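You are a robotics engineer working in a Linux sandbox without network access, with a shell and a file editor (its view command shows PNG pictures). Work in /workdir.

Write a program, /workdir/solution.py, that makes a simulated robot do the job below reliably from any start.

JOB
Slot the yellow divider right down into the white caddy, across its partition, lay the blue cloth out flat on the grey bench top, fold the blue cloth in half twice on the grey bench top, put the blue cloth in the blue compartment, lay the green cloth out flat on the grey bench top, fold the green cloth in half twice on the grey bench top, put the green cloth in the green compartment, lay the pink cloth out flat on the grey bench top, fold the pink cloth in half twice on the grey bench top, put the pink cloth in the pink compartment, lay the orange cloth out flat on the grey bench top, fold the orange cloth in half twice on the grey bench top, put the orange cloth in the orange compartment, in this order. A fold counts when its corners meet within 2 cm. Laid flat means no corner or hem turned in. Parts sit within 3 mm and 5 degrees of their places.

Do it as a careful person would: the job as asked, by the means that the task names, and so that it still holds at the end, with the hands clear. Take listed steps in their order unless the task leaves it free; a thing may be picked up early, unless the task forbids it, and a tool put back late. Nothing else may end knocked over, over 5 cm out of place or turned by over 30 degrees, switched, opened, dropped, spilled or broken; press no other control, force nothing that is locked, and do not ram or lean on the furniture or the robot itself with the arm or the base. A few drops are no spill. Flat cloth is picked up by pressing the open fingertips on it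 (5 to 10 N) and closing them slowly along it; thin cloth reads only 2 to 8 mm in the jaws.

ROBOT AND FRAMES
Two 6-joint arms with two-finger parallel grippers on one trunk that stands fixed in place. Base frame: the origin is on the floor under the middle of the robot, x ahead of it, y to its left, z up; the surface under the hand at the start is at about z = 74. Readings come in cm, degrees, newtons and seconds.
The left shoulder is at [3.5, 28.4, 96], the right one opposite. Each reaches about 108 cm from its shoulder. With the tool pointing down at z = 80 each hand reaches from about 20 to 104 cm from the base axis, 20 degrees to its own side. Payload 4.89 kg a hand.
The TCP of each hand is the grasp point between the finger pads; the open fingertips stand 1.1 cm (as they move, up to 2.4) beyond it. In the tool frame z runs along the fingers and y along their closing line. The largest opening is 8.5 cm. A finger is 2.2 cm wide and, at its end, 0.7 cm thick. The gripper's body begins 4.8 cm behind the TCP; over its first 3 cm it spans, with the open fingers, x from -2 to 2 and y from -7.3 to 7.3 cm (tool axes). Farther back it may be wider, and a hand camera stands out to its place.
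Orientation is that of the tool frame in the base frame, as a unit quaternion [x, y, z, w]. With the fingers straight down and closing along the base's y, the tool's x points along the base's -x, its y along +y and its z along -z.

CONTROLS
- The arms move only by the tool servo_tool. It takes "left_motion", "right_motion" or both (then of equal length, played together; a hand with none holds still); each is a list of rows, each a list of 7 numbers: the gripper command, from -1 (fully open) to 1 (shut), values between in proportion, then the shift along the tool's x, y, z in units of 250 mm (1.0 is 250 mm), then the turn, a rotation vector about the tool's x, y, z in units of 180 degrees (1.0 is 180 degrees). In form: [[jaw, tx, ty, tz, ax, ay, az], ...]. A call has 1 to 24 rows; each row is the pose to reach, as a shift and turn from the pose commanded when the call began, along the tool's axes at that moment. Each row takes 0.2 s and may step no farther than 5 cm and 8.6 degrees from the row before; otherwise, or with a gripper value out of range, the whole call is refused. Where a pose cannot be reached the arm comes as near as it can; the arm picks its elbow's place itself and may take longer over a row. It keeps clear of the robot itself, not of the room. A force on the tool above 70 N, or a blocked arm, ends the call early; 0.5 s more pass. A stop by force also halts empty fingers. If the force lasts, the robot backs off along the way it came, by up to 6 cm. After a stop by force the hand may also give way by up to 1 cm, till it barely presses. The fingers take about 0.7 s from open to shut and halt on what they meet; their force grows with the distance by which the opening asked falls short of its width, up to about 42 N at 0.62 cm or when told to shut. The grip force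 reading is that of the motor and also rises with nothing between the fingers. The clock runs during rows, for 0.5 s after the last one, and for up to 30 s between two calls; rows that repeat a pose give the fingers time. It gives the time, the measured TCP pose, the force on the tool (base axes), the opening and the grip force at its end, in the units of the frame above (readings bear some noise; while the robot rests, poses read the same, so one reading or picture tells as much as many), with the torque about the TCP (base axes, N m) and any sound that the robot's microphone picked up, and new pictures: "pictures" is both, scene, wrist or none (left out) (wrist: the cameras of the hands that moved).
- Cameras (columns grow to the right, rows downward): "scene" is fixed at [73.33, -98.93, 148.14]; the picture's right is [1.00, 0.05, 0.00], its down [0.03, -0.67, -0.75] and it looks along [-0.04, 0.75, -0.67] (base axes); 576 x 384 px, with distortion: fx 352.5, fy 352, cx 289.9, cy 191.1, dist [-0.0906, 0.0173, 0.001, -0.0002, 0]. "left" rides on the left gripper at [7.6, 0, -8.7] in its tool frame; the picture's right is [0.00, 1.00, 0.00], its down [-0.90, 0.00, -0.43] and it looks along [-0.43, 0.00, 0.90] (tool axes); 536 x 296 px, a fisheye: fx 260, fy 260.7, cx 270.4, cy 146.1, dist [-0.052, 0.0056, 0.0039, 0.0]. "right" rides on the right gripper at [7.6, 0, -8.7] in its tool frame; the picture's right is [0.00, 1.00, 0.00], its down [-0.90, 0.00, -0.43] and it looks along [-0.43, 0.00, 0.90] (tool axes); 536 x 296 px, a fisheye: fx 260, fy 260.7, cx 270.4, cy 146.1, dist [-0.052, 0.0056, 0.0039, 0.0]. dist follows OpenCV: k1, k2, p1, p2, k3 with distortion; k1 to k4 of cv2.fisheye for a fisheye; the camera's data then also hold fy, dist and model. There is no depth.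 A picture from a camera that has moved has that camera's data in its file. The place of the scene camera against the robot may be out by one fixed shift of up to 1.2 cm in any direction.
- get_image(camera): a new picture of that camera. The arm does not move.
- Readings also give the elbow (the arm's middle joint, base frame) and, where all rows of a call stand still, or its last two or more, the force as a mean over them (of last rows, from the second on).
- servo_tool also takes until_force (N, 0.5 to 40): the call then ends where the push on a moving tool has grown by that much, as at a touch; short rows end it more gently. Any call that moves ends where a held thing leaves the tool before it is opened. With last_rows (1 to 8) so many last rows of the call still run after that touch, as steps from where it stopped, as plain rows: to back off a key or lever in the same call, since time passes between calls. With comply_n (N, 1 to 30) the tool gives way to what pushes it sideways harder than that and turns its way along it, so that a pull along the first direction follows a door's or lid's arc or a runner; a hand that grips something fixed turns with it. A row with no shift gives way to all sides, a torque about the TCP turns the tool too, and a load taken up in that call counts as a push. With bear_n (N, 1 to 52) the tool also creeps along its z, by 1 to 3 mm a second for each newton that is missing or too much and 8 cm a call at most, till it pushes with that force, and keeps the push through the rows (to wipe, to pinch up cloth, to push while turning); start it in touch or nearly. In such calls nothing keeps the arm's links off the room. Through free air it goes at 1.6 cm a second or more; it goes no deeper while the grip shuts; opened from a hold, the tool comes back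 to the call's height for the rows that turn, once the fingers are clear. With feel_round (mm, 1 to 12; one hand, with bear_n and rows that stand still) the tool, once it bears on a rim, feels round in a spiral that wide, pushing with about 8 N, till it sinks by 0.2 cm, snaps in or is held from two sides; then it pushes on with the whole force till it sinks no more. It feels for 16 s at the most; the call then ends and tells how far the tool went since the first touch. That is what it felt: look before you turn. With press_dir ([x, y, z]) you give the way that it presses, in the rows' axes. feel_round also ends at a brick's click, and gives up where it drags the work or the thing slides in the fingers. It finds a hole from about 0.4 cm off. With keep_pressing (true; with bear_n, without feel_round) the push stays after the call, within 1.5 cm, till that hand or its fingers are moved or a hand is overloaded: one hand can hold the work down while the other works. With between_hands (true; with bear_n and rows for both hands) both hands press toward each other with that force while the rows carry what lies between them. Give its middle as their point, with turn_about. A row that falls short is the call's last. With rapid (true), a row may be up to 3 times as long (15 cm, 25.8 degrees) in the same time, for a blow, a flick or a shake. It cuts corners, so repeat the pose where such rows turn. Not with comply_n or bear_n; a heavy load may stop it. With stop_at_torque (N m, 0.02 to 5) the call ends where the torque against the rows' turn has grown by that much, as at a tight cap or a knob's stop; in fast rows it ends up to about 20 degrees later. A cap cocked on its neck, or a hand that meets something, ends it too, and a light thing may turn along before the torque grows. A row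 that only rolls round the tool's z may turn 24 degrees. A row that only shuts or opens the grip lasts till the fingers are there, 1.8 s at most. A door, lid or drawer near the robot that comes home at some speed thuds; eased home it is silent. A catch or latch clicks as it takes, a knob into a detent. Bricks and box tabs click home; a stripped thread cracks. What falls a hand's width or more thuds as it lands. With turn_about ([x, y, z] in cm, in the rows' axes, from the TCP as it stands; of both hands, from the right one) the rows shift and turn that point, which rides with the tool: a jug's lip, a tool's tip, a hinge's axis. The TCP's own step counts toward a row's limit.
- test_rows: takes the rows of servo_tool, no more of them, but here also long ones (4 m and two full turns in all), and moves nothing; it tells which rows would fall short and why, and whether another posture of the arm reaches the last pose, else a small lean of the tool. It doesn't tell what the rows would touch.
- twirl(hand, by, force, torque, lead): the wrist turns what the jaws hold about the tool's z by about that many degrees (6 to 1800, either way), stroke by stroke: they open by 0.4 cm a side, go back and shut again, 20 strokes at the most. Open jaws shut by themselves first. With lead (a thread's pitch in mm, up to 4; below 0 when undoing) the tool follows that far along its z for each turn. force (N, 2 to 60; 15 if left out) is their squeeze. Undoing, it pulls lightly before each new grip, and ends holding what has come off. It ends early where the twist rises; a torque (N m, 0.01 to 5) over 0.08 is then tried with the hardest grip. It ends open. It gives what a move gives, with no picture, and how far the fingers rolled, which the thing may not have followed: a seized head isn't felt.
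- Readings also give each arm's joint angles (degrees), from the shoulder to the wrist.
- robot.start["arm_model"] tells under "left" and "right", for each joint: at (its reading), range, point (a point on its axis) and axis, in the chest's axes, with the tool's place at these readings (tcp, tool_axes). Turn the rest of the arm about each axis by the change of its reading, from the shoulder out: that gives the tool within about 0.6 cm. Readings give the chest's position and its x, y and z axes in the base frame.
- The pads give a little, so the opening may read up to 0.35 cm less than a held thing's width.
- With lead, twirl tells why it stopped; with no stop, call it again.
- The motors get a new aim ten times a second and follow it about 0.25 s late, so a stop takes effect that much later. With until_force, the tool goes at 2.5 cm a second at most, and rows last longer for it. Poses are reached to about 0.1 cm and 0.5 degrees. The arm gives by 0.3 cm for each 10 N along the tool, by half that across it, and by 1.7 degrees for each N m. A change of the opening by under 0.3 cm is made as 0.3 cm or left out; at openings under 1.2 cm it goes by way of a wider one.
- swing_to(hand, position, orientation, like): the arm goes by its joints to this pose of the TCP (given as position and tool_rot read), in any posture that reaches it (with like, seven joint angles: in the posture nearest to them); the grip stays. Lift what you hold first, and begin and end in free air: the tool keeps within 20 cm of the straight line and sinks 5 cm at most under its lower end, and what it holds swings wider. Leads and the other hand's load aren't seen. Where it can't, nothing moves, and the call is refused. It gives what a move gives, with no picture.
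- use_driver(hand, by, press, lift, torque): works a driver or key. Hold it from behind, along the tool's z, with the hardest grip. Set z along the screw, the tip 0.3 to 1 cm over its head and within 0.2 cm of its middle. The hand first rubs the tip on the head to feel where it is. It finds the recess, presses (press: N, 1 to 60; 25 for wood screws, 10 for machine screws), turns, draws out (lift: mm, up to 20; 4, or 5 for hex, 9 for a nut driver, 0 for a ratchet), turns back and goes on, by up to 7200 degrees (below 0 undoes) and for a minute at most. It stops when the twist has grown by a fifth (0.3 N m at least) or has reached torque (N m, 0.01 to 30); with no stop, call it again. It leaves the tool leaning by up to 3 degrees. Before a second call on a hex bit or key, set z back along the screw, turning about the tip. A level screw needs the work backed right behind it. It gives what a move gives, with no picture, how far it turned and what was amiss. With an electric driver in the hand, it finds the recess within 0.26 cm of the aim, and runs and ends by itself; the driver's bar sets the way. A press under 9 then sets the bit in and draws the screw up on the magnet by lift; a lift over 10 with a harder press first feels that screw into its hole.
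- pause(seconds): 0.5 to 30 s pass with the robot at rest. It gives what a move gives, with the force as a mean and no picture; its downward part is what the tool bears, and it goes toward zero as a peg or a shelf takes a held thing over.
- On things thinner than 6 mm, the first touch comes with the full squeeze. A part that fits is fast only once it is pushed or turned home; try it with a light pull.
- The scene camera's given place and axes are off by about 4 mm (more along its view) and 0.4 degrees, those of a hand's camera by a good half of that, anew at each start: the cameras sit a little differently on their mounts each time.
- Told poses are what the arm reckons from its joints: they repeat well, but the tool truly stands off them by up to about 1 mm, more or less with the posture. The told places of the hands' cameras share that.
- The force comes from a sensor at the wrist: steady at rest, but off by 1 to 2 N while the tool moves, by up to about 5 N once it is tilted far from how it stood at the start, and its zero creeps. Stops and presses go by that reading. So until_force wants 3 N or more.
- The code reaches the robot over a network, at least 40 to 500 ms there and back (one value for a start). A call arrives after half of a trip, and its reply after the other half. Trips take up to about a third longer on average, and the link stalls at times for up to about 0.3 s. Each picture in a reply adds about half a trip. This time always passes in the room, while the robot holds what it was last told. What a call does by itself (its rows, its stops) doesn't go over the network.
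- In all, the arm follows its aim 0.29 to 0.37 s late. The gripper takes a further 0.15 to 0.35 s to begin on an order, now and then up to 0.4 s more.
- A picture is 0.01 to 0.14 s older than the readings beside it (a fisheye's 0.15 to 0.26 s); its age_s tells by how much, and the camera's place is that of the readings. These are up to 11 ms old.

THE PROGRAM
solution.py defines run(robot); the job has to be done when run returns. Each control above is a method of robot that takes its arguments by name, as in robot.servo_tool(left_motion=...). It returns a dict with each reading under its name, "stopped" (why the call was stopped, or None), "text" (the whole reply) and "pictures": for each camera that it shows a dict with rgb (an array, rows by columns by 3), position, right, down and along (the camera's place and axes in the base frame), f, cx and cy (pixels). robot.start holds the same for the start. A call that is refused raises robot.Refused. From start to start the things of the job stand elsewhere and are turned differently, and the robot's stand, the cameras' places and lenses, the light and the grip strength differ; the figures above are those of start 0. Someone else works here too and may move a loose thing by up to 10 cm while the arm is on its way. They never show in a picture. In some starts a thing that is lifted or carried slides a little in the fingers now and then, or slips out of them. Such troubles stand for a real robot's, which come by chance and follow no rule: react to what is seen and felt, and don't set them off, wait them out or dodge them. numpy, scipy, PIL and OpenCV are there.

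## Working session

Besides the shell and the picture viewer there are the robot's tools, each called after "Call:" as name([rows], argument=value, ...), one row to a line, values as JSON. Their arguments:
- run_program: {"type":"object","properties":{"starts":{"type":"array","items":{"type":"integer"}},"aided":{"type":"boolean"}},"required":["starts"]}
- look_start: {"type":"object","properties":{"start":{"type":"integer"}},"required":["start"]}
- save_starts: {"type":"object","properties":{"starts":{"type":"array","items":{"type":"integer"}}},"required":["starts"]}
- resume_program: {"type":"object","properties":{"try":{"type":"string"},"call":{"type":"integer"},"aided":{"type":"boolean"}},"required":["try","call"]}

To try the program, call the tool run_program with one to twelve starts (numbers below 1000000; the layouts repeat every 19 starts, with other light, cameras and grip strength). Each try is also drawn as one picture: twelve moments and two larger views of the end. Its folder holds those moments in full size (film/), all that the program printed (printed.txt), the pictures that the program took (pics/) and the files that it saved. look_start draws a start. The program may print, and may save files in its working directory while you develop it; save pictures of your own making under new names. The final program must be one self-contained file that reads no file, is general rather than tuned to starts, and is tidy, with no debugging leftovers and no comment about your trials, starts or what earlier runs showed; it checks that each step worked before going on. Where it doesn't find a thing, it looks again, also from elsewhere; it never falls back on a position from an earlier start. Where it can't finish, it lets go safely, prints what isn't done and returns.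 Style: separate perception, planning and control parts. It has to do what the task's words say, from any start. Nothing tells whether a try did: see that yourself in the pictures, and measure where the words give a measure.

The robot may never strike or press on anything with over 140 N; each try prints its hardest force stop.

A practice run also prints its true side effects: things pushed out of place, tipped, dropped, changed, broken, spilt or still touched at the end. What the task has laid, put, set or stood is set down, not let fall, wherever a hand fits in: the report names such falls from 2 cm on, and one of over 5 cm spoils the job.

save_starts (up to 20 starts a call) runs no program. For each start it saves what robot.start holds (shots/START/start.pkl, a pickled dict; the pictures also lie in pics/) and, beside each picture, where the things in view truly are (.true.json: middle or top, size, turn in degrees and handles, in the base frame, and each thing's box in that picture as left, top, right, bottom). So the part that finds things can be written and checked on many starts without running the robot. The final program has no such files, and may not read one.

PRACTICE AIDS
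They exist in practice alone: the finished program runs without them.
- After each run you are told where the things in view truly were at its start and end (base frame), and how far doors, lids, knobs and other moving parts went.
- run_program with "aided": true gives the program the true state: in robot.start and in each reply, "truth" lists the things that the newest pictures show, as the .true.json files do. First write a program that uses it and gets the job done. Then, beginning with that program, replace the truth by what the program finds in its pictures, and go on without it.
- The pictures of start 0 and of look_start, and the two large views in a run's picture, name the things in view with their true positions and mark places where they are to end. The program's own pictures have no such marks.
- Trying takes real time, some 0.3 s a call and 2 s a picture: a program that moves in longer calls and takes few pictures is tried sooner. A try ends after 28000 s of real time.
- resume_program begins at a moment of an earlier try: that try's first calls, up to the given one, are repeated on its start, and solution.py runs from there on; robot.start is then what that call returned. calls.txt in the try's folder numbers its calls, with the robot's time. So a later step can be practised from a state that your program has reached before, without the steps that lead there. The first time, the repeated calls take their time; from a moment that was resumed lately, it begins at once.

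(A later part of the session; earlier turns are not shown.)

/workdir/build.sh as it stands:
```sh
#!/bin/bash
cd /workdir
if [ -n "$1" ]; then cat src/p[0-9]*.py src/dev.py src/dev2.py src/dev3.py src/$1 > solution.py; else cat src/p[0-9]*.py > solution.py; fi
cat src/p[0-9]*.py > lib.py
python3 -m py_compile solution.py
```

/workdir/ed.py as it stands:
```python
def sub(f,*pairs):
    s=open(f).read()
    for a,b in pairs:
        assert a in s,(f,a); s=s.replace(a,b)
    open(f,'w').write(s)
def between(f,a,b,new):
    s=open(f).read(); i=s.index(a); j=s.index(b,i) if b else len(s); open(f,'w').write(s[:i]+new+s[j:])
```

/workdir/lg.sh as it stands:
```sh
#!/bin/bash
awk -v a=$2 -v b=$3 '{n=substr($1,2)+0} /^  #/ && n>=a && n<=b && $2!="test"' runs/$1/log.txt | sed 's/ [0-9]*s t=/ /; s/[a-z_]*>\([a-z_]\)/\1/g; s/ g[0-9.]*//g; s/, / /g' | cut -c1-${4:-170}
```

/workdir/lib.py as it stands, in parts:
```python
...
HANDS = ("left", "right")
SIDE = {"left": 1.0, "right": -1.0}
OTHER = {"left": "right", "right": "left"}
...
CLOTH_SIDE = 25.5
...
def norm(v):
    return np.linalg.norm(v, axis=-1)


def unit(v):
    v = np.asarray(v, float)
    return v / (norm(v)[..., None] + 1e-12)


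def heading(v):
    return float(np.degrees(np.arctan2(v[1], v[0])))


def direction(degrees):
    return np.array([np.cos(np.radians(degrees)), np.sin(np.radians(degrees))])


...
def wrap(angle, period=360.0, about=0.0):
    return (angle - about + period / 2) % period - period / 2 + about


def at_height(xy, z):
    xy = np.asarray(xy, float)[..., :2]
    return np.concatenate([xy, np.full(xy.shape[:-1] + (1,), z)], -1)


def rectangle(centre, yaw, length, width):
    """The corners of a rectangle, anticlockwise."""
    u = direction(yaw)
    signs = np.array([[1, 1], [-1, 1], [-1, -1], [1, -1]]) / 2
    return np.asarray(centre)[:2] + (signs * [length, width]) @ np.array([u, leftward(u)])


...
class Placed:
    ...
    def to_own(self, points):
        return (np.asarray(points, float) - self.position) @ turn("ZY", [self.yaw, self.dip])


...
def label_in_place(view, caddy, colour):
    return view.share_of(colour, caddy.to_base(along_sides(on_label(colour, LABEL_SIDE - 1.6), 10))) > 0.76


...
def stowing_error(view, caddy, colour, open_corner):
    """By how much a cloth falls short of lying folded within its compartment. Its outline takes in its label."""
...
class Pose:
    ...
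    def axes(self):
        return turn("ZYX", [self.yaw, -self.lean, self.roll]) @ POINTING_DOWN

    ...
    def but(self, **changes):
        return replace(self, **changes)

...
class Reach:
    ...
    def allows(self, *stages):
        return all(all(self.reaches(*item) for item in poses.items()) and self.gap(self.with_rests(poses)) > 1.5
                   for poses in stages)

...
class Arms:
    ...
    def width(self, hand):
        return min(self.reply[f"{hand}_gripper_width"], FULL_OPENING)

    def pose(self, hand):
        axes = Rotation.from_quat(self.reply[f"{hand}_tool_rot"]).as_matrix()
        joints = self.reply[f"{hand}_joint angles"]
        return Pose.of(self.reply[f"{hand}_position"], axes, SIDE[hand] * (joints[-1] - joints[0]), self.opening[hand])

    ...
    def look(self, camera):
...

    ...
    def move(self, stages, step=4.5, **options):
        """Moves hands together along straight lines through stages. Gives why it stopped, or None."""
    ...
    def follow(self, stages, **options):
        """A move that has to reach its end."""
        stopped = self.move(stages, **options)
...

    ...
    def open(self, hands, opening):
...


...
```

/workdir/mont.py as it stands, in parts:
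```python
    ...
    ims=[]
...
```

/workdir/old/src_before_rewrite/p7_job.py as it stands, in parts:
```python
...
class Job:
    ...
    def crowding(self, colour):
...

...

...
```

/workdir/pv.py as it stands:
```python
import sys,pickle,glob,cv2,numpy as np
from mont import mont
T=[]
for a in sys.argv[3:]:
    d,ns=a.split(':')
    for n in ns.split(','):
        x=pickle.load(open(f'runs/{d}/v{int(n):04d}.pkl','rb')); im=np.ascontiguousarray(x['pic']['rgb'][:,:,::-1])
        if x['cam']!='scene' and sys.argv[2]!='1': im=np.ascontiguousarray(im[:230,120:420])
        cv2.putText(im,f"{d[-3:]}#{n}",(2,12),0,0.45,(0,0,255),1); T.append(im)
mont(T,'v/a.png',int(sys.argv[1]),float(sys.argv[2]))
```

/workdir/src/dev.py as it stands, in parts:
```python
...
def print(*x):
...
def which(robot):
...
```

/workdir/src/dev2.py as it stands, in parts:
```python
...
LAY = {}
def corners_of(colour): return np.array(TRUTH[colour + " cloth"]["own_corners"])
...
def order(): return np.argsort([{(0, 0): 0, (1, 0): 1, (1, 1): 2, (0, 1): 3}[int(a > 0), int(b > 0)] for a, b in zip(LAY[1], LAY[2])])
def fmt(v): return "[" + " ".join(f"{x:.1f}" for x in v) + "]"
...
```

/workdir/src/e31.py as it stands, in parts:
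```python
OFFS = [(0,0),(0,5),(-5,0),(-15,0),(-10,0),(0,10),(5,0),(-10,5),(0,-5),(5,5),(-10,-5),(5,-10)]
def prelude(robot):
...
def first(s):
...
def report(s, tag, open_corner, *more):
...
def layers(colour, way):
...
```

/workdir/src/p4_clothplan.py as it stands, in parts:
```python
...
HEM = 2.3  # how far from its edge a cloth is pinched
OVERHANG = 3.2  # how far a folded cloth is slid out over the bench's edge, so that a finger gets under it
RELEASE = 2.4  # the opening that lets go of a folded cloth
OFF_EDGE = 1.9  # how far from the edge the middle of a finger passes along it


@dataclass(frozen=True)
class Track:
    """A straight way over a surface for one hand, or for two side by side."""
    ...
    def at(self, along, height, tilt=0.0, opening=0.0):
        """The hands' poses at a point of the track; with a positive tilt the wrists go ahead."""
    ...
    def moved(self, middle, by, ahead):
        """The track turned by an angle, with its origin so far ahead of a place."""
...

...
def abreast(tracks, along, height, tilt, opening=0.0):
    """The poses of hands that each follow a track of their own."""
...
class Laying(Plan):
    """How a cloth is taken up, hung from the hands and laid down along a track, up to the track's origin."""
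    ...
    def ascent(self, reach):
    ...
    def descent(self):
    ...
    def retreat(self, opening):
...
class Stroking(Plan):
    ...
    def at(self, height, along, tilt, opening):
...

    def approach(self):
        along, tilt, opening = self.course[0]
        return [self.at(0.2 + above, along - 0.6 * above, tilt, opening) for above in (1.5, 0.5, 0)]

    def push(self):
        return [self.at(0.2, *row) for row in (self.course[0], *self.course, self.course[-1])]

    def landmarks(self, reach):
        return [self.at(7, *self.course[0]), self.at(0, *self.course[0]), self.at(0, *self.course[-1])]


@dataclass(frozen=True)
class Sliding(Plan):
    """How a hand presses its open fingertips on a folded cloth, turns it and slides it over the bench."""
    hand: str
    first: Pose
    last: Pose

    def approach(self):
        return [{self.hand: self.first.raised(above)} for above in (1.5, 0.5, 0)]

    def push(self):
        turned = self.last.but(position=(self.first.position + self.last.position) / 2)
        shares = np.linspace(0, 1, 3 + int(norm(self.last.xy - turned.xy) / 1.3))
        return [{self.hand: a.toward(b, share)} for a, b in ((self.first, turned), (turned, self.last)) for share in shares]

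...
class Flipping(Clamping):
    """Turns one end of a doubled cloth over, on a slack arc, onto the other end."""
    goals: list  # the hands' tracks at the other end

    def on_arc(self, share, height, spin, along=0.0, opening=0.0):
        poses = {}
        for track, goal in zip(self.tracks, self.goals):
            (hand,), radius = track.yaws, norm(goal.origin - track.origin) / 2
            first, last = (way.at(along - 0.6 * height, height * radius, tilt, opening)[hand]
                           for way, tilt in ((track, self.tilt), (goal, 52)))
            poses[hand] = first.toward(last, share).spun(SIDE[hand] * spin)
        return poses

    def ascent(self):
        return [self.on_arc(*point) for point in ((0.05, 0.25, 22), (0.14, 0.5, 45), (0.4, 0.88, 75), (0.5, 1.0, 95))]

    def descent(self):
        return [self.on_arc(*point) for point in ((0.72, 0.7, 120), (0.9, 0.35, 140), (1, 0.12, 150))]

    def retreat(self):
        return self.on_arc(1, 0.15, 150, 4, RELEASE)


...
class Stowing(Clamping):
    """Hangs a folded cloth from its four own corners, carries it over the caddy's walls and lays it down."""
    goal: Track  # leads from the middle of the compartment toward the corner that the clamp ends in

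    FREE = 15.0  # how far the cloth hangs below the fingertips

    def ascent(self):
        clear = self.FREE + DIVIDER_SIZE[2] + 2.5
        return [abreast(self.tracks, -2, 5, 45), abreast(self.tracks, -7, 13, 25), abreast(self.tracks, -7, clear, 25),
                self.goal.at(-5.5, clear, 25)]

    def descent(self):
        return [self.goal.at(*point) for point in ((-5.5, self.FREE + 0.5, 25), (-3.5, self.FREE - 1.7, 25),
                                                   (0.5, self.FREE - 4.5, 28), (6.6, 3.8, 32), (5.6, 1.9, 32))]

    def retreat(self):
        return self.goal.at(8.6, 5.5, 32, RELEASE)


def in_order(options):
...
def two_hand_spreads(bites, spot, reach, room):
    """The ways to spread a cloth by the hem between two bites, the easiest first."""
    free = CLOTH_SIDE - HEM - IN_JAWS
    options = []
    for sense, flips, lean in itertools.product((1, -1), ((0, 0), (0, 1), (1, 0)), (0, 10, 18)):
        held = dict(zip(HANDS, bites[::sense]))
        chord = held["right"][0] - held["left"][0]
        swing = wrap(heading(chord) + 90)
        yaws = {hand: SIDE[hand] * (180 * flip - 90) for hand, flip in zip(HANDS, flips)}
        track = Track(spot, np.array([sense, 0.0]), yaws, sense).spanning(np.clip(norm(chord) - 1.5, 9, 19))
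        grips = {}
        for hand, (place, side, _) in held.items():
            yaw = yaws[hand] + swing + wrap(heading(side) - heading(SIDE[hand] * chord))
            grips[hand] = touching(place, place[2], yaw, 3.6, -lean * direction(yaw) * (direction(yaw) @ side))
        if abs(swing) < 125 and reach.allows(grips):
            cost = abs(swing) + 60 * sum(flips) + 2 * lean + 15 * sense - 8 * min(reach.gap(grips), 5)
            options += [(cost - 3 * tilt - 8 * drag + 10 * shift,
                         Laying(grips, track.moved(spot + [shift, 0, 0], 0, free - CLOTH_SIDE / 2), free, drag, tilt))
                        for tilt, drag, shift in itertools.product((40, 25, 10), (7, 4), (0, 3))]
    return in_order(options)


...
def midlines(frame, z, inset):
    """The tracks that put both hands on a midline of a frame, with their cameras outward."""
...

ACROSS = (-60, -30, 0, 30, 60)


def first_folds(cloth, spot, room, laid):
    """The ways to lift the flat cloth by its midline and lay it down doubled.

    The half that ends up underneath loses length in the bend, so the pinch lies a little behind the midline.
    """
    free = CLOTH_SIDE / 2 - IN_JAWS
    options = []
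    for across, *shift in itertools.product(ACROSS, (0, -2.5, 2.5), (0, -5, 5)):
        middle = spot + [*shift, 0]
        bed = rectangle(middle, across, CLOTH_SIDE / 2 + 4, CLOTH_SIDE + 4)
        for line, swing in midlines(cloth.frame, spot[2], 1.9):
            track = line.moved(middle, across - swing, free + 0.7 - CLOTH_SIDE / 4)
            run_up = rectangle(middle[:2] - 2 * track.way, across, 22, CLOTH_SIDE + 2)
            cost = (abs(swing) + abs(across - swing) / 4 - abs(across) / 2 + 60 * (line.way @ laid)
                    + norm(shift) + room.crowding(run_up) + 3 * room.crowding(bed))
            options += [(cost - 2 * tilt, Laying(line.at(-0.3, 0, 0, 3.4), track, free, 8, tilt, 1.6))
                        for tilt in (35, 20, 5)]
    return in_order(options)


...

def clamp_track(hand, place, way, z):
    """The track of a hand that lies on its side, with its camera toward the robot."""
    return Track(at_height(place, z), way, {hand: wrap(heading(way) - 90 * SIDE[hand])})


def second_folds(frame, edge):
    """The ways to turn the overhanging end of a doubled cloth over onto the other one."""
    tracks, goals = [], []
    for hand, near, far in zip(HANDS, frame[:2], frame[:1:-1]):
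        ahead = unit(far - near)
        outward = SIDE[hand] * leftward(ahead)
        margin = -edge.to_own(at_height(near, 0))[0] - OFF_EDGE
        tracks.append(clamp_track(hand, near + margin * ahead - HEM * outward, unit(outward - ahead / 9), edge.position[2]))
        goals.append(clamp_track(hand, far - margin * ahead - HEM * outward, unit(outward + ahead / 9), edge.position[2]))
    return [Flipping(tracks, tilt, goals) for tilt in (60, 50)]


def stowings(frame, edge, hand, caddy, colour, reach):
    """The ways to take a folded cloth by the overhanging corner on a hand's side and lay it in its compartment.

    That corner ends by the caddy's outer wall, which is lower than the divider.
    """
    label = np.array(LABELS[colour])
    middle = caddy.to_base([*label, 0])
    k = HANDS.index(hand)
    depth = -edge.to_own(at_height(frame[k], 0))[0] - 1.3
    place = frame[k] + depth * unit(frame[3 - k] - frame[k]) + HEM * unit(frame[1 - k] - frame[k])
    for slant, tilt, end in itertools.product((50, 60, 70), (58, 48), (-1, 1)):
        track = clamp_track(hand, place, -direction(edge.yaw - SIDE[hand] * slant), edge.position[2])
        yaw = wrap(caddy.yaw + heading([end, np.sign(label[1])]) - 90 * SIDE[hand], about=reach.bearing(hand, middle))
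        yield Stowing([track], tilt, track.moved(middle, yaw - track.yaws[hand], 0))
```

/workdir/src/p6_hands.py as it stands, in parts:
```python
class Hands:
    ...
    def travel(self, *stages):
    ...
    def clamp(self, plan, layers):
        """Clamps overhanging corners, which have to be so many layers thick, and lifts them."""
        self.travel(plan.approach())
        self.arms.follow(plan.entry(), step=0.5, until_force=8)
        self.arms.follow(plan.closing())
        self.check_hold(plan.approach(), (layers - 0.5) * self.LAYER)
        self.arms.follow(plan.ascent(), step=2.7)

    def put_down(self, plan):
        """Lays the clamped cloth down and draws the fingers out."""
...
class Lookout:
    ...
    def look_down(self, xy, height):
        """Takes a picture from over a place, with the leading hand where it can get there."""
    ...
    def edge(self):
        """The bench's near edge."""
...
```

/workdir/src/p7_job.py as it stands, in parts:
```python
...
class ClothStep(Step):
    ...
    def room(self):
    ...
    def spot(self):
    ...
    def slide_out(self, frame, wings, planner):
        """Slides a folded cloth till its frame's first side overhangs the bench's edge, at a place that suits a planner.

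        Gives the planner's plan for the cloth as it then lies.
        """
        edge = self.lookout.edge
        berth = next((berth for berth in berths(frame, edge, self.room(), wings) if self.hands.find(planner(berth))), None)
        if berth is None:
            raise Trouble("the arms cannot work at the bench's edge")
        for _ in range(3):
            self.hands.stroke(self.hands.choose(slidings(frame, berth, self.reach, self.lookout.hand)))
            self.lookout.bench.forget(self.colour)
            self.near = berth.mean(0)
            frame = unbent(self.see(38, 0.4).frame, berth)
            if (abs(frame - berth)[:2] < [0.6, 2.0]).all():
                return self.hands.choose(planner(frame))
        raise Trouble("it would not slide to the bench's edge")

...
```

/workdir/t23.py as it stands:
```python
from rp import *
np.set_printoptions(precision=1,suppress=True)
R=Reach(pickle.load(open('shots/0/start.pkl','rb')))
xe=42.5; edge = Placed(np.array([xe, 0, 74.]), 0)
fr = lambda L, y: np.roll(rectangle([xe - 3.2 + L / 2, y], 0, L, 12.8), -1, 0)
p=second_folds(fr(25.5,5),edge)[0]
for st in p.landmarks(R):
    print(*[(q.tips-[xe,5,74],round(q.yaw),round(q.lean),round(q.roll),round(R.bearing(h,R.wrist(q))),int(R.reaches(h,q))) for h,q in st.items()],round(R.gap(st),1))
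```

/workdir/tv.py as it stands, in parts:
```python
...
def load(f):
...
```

View /workdir/v/a.png

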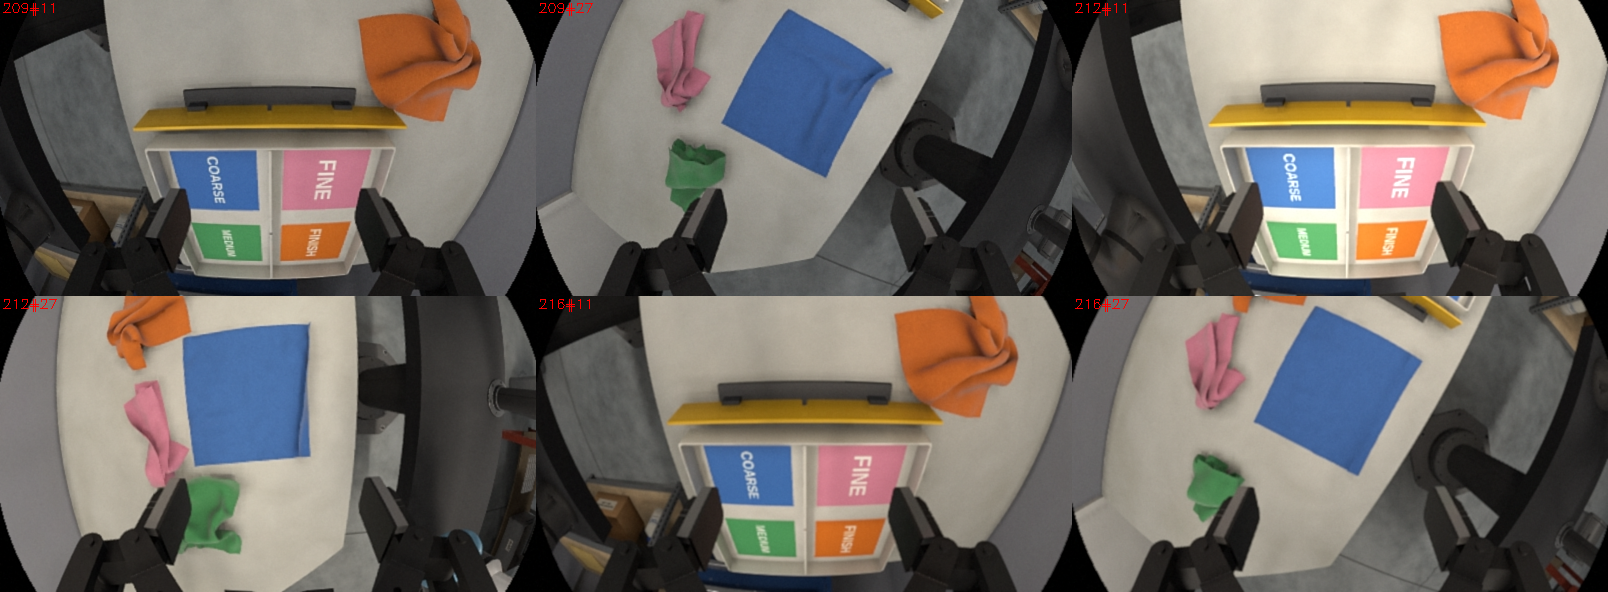

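```bash
cd /workdir && for s in 229 215; do ls runs/043_start$s | grep pkl | tr -d 'v.pkl' | tail -19 | tr '\n' ' '; echo; done; python3 pv.py 3 1 043_start229:51,55,58 043_start215:55,58,61 043_start215:63,70,86
```

```text
0045 0051 0055 0056 0058 0059 0061 0063 0064 0068 0070 0079 0086 0088 0091 0092 0094 0096 0100 
0045 0051 0055 0056 0058 0059 0061 0063 0064 0068 0070 0080 0086 0088 0091 0092 0094 0096 0100 
```

View /workdir/v/a.png

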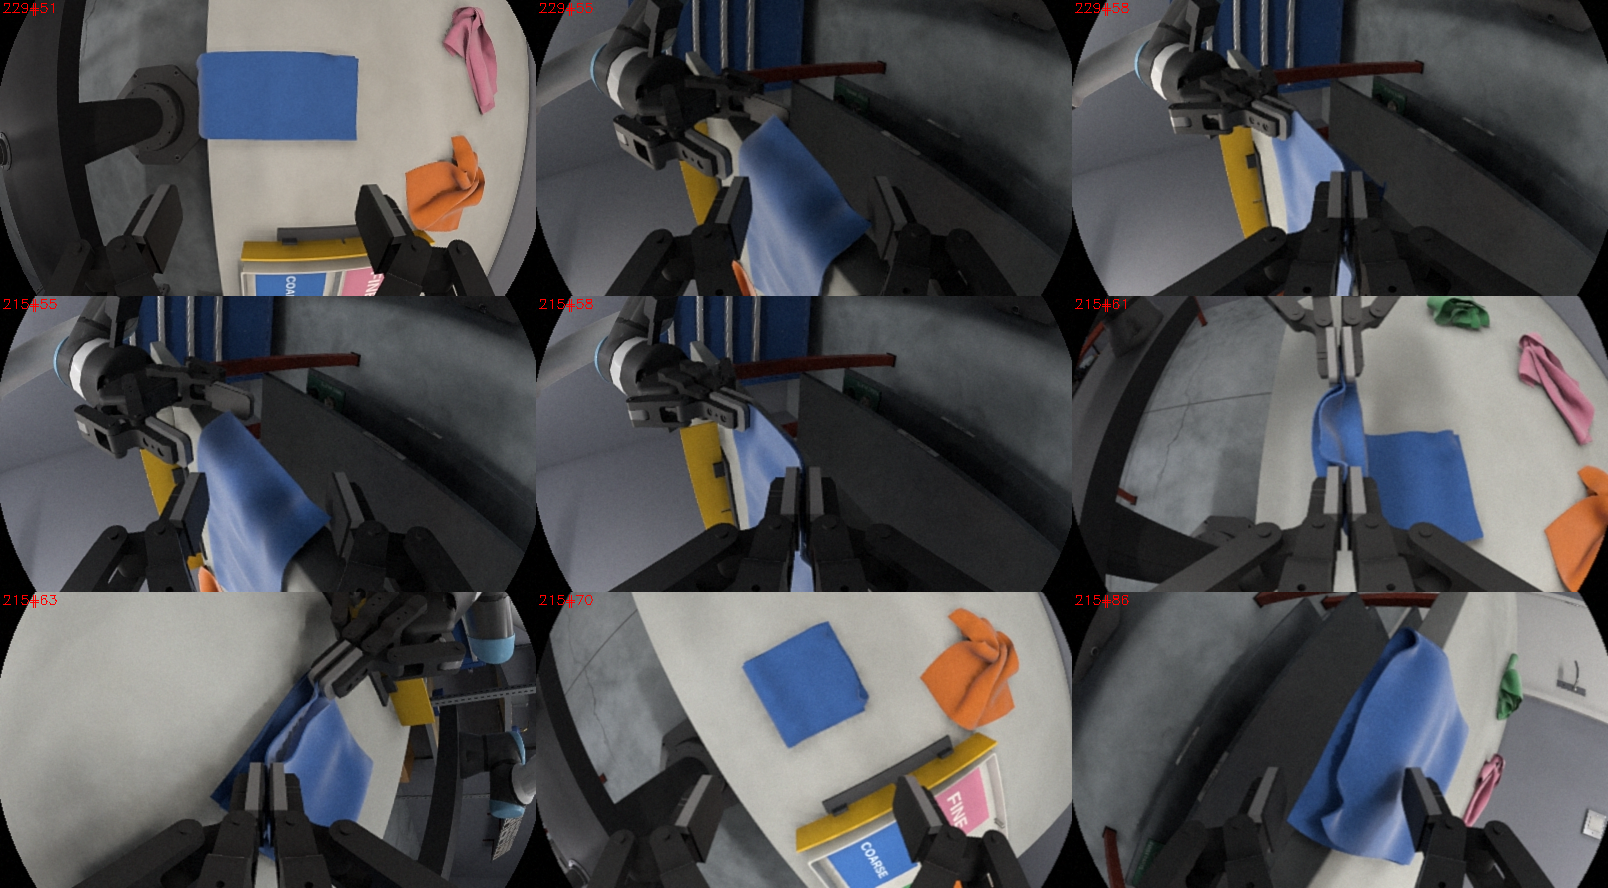

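```bash
cd /workdir && ls runs/043_start220 | grep pkl | tr -d 'v.pkl' | tail -9 | tr '\n' ' '; python3 pv.py 3 1 043_start215:88,91,94,96,100 043_start220:86,92,94,98
```

```text
0068 0078 0084 0086 0089 0090 0092 0094 0098 
```

View /workdir/v/a.png

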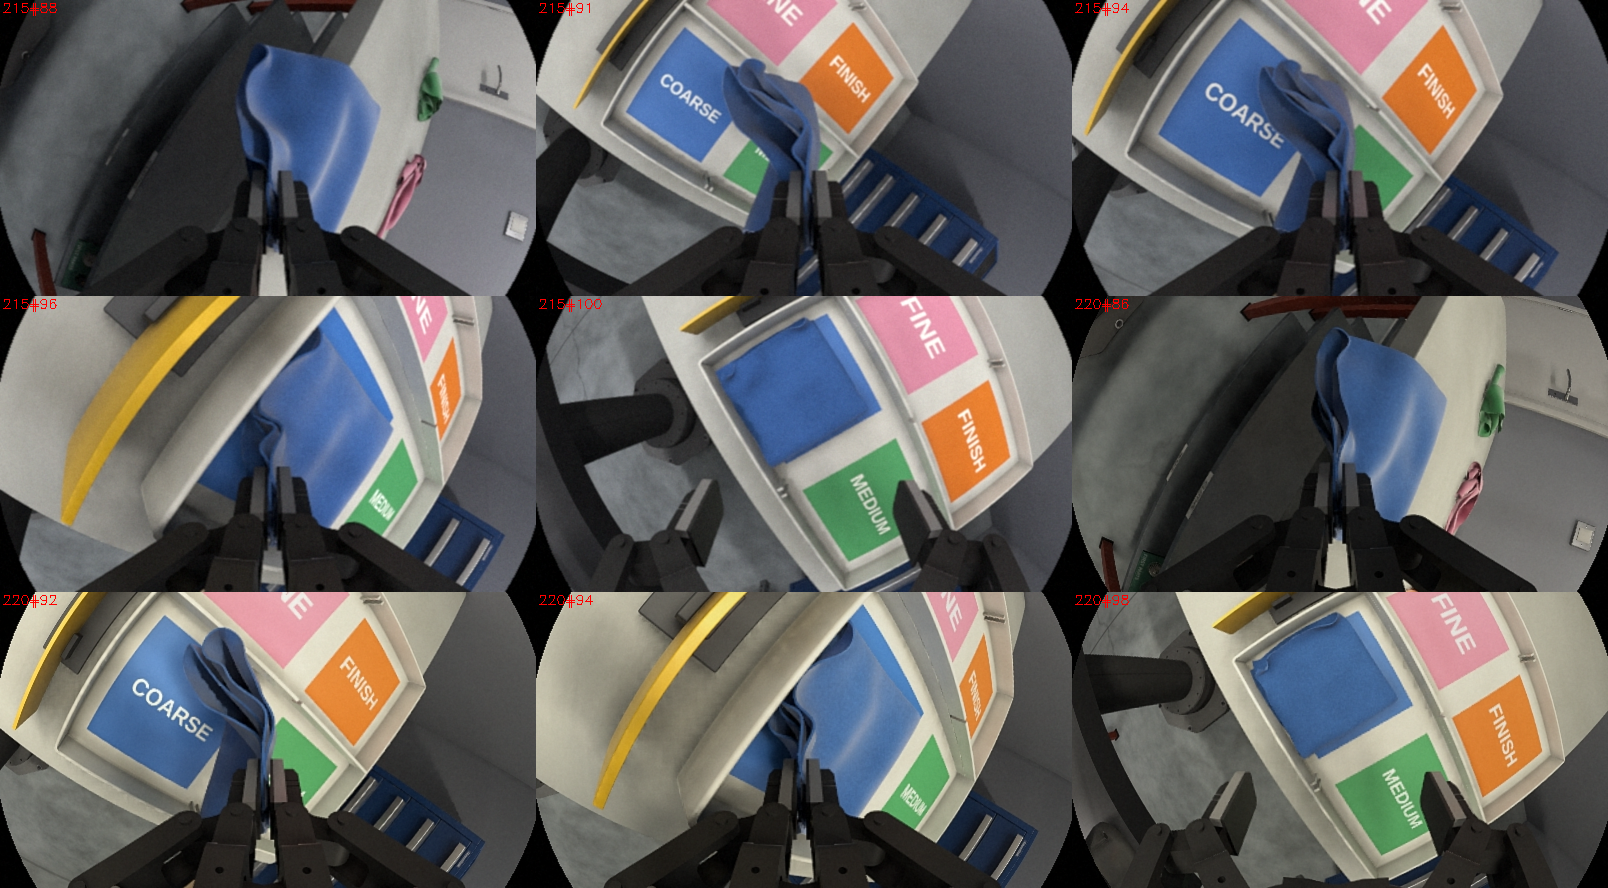

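```bash
cd /workdir && ./lg.sh 043_start215 45 100 | cut -c1-190; python3 - <<'E'
import pickle
for n in (91,94,96):
    t=pickle.load(open(f'runs/043_start215/v{n:04d}.pkl','rb'))['truth']['blue cloth']; print({k:v for k,v in t.items() if k not in('name','own_corners')})
E
```

```text
  #45 search><genexpr>lllook right
  #48 121.1 stfollow | r [60.14 10.27 75.65] F[-0.9 -0.1 0.5] w7.92
  #49 126.4 ssfollow | r [52.21 7.56 75.49] F[0.6 1.4 5.3] w7.99
  #50 129.1 llook_from | r [52.07 2.14 101.39] F[-1.3 -0.46 -0.64] w8.32
  #51 lllook right
  #53 134.8 tfollow | l [40.2 16.2 78.83] F[-1.4 0.4 0.6] w6.03 | r [40.18 -1.77 78.94] F[0.1 -3.2 -2.0] w6.03
  #54 139.5 follow | l [40.66 11.93 74.45] F[-1.9 0.0 0.8] w6.03 | r [40.46 2.51 74.33] F[-0.8 -4.0 -1.9] w6.03
  #55 slook left
  #56 slook right
  #57 142.8 follow | l [40.41 13.24 75.44] F[-1.9 -3.56 1.52] w0.28 | r [40.39 1.24 75.5] F[-0.85 0.1 -3.19] w0.24
  #58 slook left
  #59 slook right
  #60 148.9 follow | l [52.4 12.7 87.54] F[-3.1 -3.2 0.3] w0.28 | r [52.44 1.96 87.74] F[-0.8 0.1 -3.2] w0.24
  #61 look right
  #62 152.9 follow | l [64.27 13.13 77.37] F[-2.5 -7.4 0.2] w0.28 | r [64.52 1.87 77.43] F[-1.1 5.7 -1.7] w0.24
  #63 slook left
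  #64 slook right
  #65 156.3 open | l [64.2 12.96 77.39] F[-2.13 0.5 0.81] w2.37 | r [64.53 1.99 77.42] F[-0.83 -2.63 -1.57] w2.44
  #66 158.1 trial | l [64.71 17.65 78.63] F[-1.7 -1.0 0.9] w2.37 | r [65.0 -2.59 78.57] F[-0.7 -1.9 -2.7] w2.44
  #67 162.0 llook_from | l [45.85 49.78 103.95] F[-0.63 0.95 -0.45] w8.48 | r [49.6 2.97 93.72] F[-0.49 -1.85 -1.05] w8.53
  #68 lllook right
  #69 164.4 llook_from | r [57.09 2.42 98.65] F[-0.43 -1.33 -0.47] w8.53
  #70 lllook right
  #75 172.3 stfollow | r [57.96 5.22 89.34] F[-0.3 0.1 0.0] w6.92
  #76 176.9 stfollow | r [58.44 7.01 76.47] F[-0.1 -0.4 0.7] w6.01
  #77 182.7 ssfollow | r [53.09 8.4 76.22] F[0.1 -0.6 4.8] w6.03
  #78 185.2 ssfollow | r [47.09 9.99 76.21] F[1.5 -1.0 4.9] w6.03
  #79 187.9 llook_from | r [51.1 9.89 101.4] F[-1.61 0.99 0.33] w8.53
  #80 lllook right
  #84 193.2 tfollow | r [38.06 1.75 78.64] F[0.0 -4.9 -1.8] w5.92
  #85 197.9 follow | r [40.84 5.1 74.28] F[0.6 -5.5 -3.1] w5.92
  #86 look right
  #87 200.5 follow | r [40.03 3.9 75.8] F[0.45 -5.35 0.17] w0.52
  #88 slook right
  #89 206.5 follow | r [56.97 -22.13 99.33] F[-0.2 -1.0 -0.7] w0.41
  #90 207.8 follow | r [58.87 -26.96 99.53] F[0.1 -1.4 -0.9] w0.36
  #91 look right
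  #92 look scene
  #93 210.7 follow | r [57.3 -25.53 90.13] F[0.7 -1.7 -0.7] w0.36
  #94 look right
  #95 213.9 follow | r [50.75 -18.91 78.73] F[0.6 -1.5 0.0] w0.36
  #96 look right
  #97 216.2 open | r [50.76 -18.91 78.74] F[0.77 -1.47 0.03] w2.37
  #98 218.3 trial | r [48.7 -16.79 82.79] F[0.5 -2.2 -0.8] w2.37
  #99 221.2 llook_from | r [53.04 -28.39 93.65] F[-0.28 -1.61 -0.83] w8.53
  #100 lllook right
{'centre': [59.4, -28.9, 92.4], 'corners': [[52.0, -31.1, 92.3], [53.0, -32.6, 93.3], [64.4, -28.9, 88.1], [61.7, -22.0, 89.8]], 'top_z': 100.2, 'lies_open': 0.13}
{'centre': [57.8, -27.3, 83.0], 'corners': [[50.4, -29.0, 82.7], [51.2, -30.6, 83.8], [62.7, -27.5, 78.7], [60.0, -20.6, 80.5]], 'top_z': 90.8, 'lies_open': 0.11}
{'centre': [53.9, -23.1, 75.3], 'corners': [[51.0, -18.0, 79.3], [47.8, -29.4, 75.6], [60.5, -29.0, 75.7], [60.1, -17.0, 74.5]], 'top_z': 79.3, 'lies_open': 0.23}
```

```bash
cd /workdir && cat > /tmp/ed2.py <<'E'
from ed import *
f='src/p4_clothplan.py'
sub(f,('OVERHANG = 3.2','OVERHANG = 2.1'),('OFF_EDGE = 1.9','OFF_EDGE = 1.55'))
between(f,'''    def approach(self):
        return abreast(self.tracks, 3.6''','''@dataclass(frozen=True)
class Flipping''','''    def approach(self):
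        return {hand: pose.but(position=pose.position - 6 * pose.axes[:, 2]) for hand, pose in self.entry().items()}

    def entry(self):
        return self.closing()[0]

    def closing(self):
        """The lower fingers rise under the drooping cloth and swing out with it, so that it doesn't buckle."""
        stages = []
        for share, swing in ((1, 0), (0.85, 0), (0.7, 0.35), (0.55, 0.6), (0.4, 0.6), (0.24, 0.3), (0.24, 0), (0, 0), (0, 0)):
            poses = abreast(self.tracks, -1.3 * share, -0.3 - 3.9 * share, self.tilt, self.OPENING * share)
            stages.append({hand: pose.at(pose.xy - [SWING * swing, 0]) for hand, pose in poses.items()})
        return stages

    def landmarks(self, reach):
        return [self.approach(), self.entry(), *self.ascent(), *self.descent(), self.retreat()]

    def suits(self, reach):
        return reach.allows(*self.descent(), self.retreat())


SWING = 1


''')
sub(f,('''    goals: list  # the hands' tracks at the other end
''','''    goals: list  # the hands' tracks at the other end

    OPENING = 6.2
'''),('''    FREE = 15.0  # how''','''    OPENING = 7.2
    FREE = 15.0  # how'''),
('self.goal.at(-5.5, clear, 25)','self.goal.at(-6, clear, 25)'),
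('''((-5.5, self.FREE + 0.5, 25), (-3.5, self.FREE - 1.7, 25),
                                                   (0.5, self.FREE - 4.5, 28), (6.6, 3.8, 32), (5.6, 1.9, 32))]''',
'''((-7.2, self.FREE + 0.3, 25), (-5.4, self.FREE - 1.9, 25),
                                                   (-1.2, self.FREE - 4.8, 30), (4.2, 4.2, 38), (4.7, 2.2, 38))]'''),
('self.goal.at(8.6, 5.5, 32, RELEASE)','self.goal.at(8.3, 5.8, 38, RELEASE)'),
('''def clamp_track(hand, place, way, z):
    """The track of a hand that lies on its side, with its camera toward the robot."""
    return Track(at_height(place, z), way, {hand: wrap(heading(way) - 90 * SIDE[hand])})''',
'''def clamp_track(hand, place, way, z):
    """The track of a hand that lies on its side, with its camera toward the robot; a splay leans it over the bench."""
    return Track(at_height(place, z), way, {hand: wrap(heading(way) - 90 * SIDE[hand])}, -1)'''),
('far - margin * ahead - HEM * outward','far - margin * ahead - (HEM + 0.2) * outward'),
('''    return [Flipping(tracks, tilt, goals) for tilt in (60, 50)]''',
'''    return [Flipping([replace(track, splay=splay) for track in tracks], tilt, goals)
            for tilt, splay in ((60, 0), (50, 0), (48, 10), (48, 20))]'''),
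('itertools.product((50, 60, 70), (58, 48), (-1, 1))','itertools.product((55, 65), (56, 46), (-1, 1))'),
('''    depth = -edge.to_own(at_height(frame[k], 0))[0] - 1.3
    place = frame[k] + depth * unit(frame[3 - k] - frame[k]) + HEM * unit(frame[1 - k] - frame[k])''',
'''    depth = -edge.to_own(at_height(frame[k], 0))[0] - 1.3
    place = frame[k] + depth * unit(frame[3 - k] - frame[k]) + 2.6 * unit(frame[1 - k] - frame[k])'''),
('''ACROSS = (-60, -30, 0, 30, 60)


''',''))
between(f,'    for across, *shift in','    return in_order(options)','''    for shift in itertools.product((0, -2.5, 2.5), (0, -5, 5)):
        middle = spot + [*shift, 0]
        bed = rectangle(middle, 0, CLOTH_SIDE / 2 + 4, CLOTH_SIDE + 4)
        for line, swing in midlines(cloth.frame, spot[2], 1.9):
            track = line.moved(middle, -swing, free + 0.7 - CLOTH_SIDE / 4)
            run_up = rectangle(middle[:2] - 2 * track.way, 0, 22, CLOTH_SIDE + 2)
            cost = 1.25 * abs(swing) + 60 * (line.way @ laid) + norm(shift) + room.crowding(run_up) + 3 * room.crowding(bed)
            options += [(cost - 2 * tilt, Laying(line.at(-0.3, 0, 0, 3.4), track, free, 8, tilt, 1.6))
                        for tilt in (35, 20, 5)]
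''')
sub('src/p6_hands.py',('self.arms.follow(plan.entry(), step=0.5','self.arms.follow([plan.entry()], step=0.5'))
sub('src/p7_job.py',('[0.6, 2.0]','[0.45, 2.0]'))
E
PYTHONPATH=.:$PYTHONPATH python3 /tmp/ed2.py; cat > src/x32.py <<'E'
def trial(robot):
    global OVERHANG, SWING
    k = OFFS.index(which(robot)); OVERHANG = (1.8, 2.1, 2.4)[k % 3]; end = k % 2
    lo, s = prelude(robot); H, A = s.hands, s.arms
    doubled = first(s); edge = lo.edge; xe = 42.5 + OFFS[k][0]; ref = [0]
    def state(tag, *hands, n=4):
        for h in hands: A.look(h)
        c = (corners_of("blue") - [xe, 0, 74])[order()]
        if tag == "slid": ref[0] = c[2, 1]
        print("\nRES  ", tag, _N[0], *[A.width(h) for h in hands], *map(fmt, ((c - [0, ref[0], 0]) * [1, ref[1], 1])[:n]))
    frames = [np.roll(doubled.frame, -k, 0) for k in np.argsort(doubled.sides)[:2]]; frame = sorted(frames, key=lambda frame: frame[:2, 1].sum())[end]
    open_corner = unit([1, np.sign((frame[1] - frame[0]) @ s.laid)]); oh = HANDS[int(open_corner[1] < 0)]; ref.append(-SIDE[oh])
    plan = s.slide_out(frame, 21, lambda frame: second_folds(frame, edge))
    print("\nRES", OVERHANG, "edge", round(edge.position[0] - xe, 2), plan.tilt, plan.tracks[0].splay, oh)
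    LAY[2] = corners_of("blue")[:, 0] - xe - 9; state("slid")
    H.travel(plan.approach()); A.follow([plan.entry()], step=0.5, until_force=8); A.look(oh)
    A.follow(plan.closing()); state("shut", oh, n=2)
    A.follow(plan.ascent(), step=2.7); A.look(OTHER[oh])
    H.put_down(plan)
    s.laid = direction(0); s.near = s.near + [6, 0]; cloth = report(s, "FLIP", open_corner)
    c = corners_of("blue")
    if norm(c[:, None] - c).max() > 5: return
    hand, caddy = "right", lo.caddy; ref[1] = 1
    frame = np.roll(cloth.frame, 1 - np.argmax(cloth.frame @ open_corner), 0)
    plan = s.slide_out(frame, 10, lambda frame: stowings(frame, edge, hand, caddy, "blue", s.reach)); state("slid")
    H.travel(plan.approach()); A.follow([plan.entry()], step=0.5, until_force=8); A.look(hand)
    A.follow(plan.closing()); state("shut", hand)
    A.follow(plan.ascent(), step=2.7); label_in_place(A.look(hand), caddy, "blue")
    A.follow(plan.descent(), step=2); A.look(hand); w = A.width(hand)
    A.open([hand], RELEASE); A.move([plan.retreat()], step=1)
    mid = plan.goal.origin[:2]; E = stowing_error(lo.look_down(mid, 30), caddy, "blue", plan.goal.way)
    print("\nRES END", _N[0], plan.tilt, round(heading(-plan.tracks[0].way)), w, layers("blue", direction(0)), round(TRUTH["blue cloth"]["top_z"] - 74, 1), f"E{E:.1f}", fmt(np.array(TRUTH["blue cloth"]["centre"][:2]) - mid))
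E
cat src/eh.txt src/x32.py > src/e32.py && ./build.sh e32.py && for l in 0 1 3 18; do python3 mock.py $l && grep -hE "^(RES)" /tmp/mock/log.txt | cut -c1-160 | tail -1; done; python3 t23.py | sed 's/array//g' | head -3
```

```text
clock 138.8
RES FLIP 64 M 18.0 18.0 [0.0 12.7 12.7][-12.7 -12.7 0.0] z[0.1 0.1 0.1 0.1] E-0.8 top 1
clock 125.5
RES FLIP 59 M 18.0 18.0 [0.0 12.7 12.7][12.7 12.7 0.0] z[0.1 0.1 0.1 0.1] E-0.8 top 1
clock 133.5
RES FLIP 63 M 18.0 18.0 [0.0 -12.7 -12.7][-12.7 -12.7 0.0] z[0.1 0.1 0.1 0.1] E-0.7 top 1
clock 145.6
RES FLIP 68 M 18.0 18.0 [0.0 -12.7 -12.7][-12.7 -12.7 0.0] z[0.1 0.1 0.1 0.1] E-0.7 top 1
(([-2. ,  8. ,  2.1]), 6, 0, -60, 12, 1) (([-2. , -8. ,  2.1]), -6, 0, 60, 6, 1) 11.8
(([-1.4,  2.8, -0.9]), 6, 0, -60, 3, 1) (([-1.4, -2.8, -0.9]), -6, 0, 60, 14, 1) 1.5
(([-0.4,  3.9,  3.4]), 17, -19, -58, 5, 1) (([-0.4, -3.9,  3.4]), -17, -19, 58, 11, 1) 8.0
```

```bash
cd /workdir && ./build.sh && timeout 500 python3 mock.py 0; ./build.sh e32.py
```

```text
Traceback (most recent call last):
  File "/workdir/mock.py", line 81, in <module>
    rb=Robot(); L.run(rb); print('clock',rb.r['clock'])
                ~~~~~^^^^
  File "/workdir/solution.py", line 1949, in run
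    step.do()
    ~~~~~~~^^
  File "/workdir/solution.py", line 1770, in do
    return self.stow(self.fold_again(self.fold(self.lay_flat())))
           ~~~~~~~~~^^^^^^^^^^^^^^^^^^^^^^^^^^^^^^^^^^^^^^^^^^^^^
  File "/workdir/solution.py", line 1925, in stow
    if cloth.second_fold_error(open_corner) > self.leeway:
       ~~~~~~~~~~~~~~~~~~~~~~~^^^^^^^^^^^^^
  File "/workdir/solution.py", line 528, in second_fold_error
    return max(self.sides.max() - CLOTH_SIDE / 2 - 0.42, self.stagger(open_corner) - 1.5, self.dent() - 1.2,
                                                         ~~~~~~~~~~~~^^^^^^^^^^^^^
  File "/workdir/solution.py", line 507, in stagger
    before, corner, after = np.roll(self.frame, 1 - np.argmax(self.frame @ toward), 0)[:3]
                                                              ~~~~~~~~~~~^~~~~~~~
ValueError: matmul: Input operand 1 does not have enough dimensions (has 0, gufunc core with signature (n?,k),(k,m?)->(n?,m?) requires 1)
```

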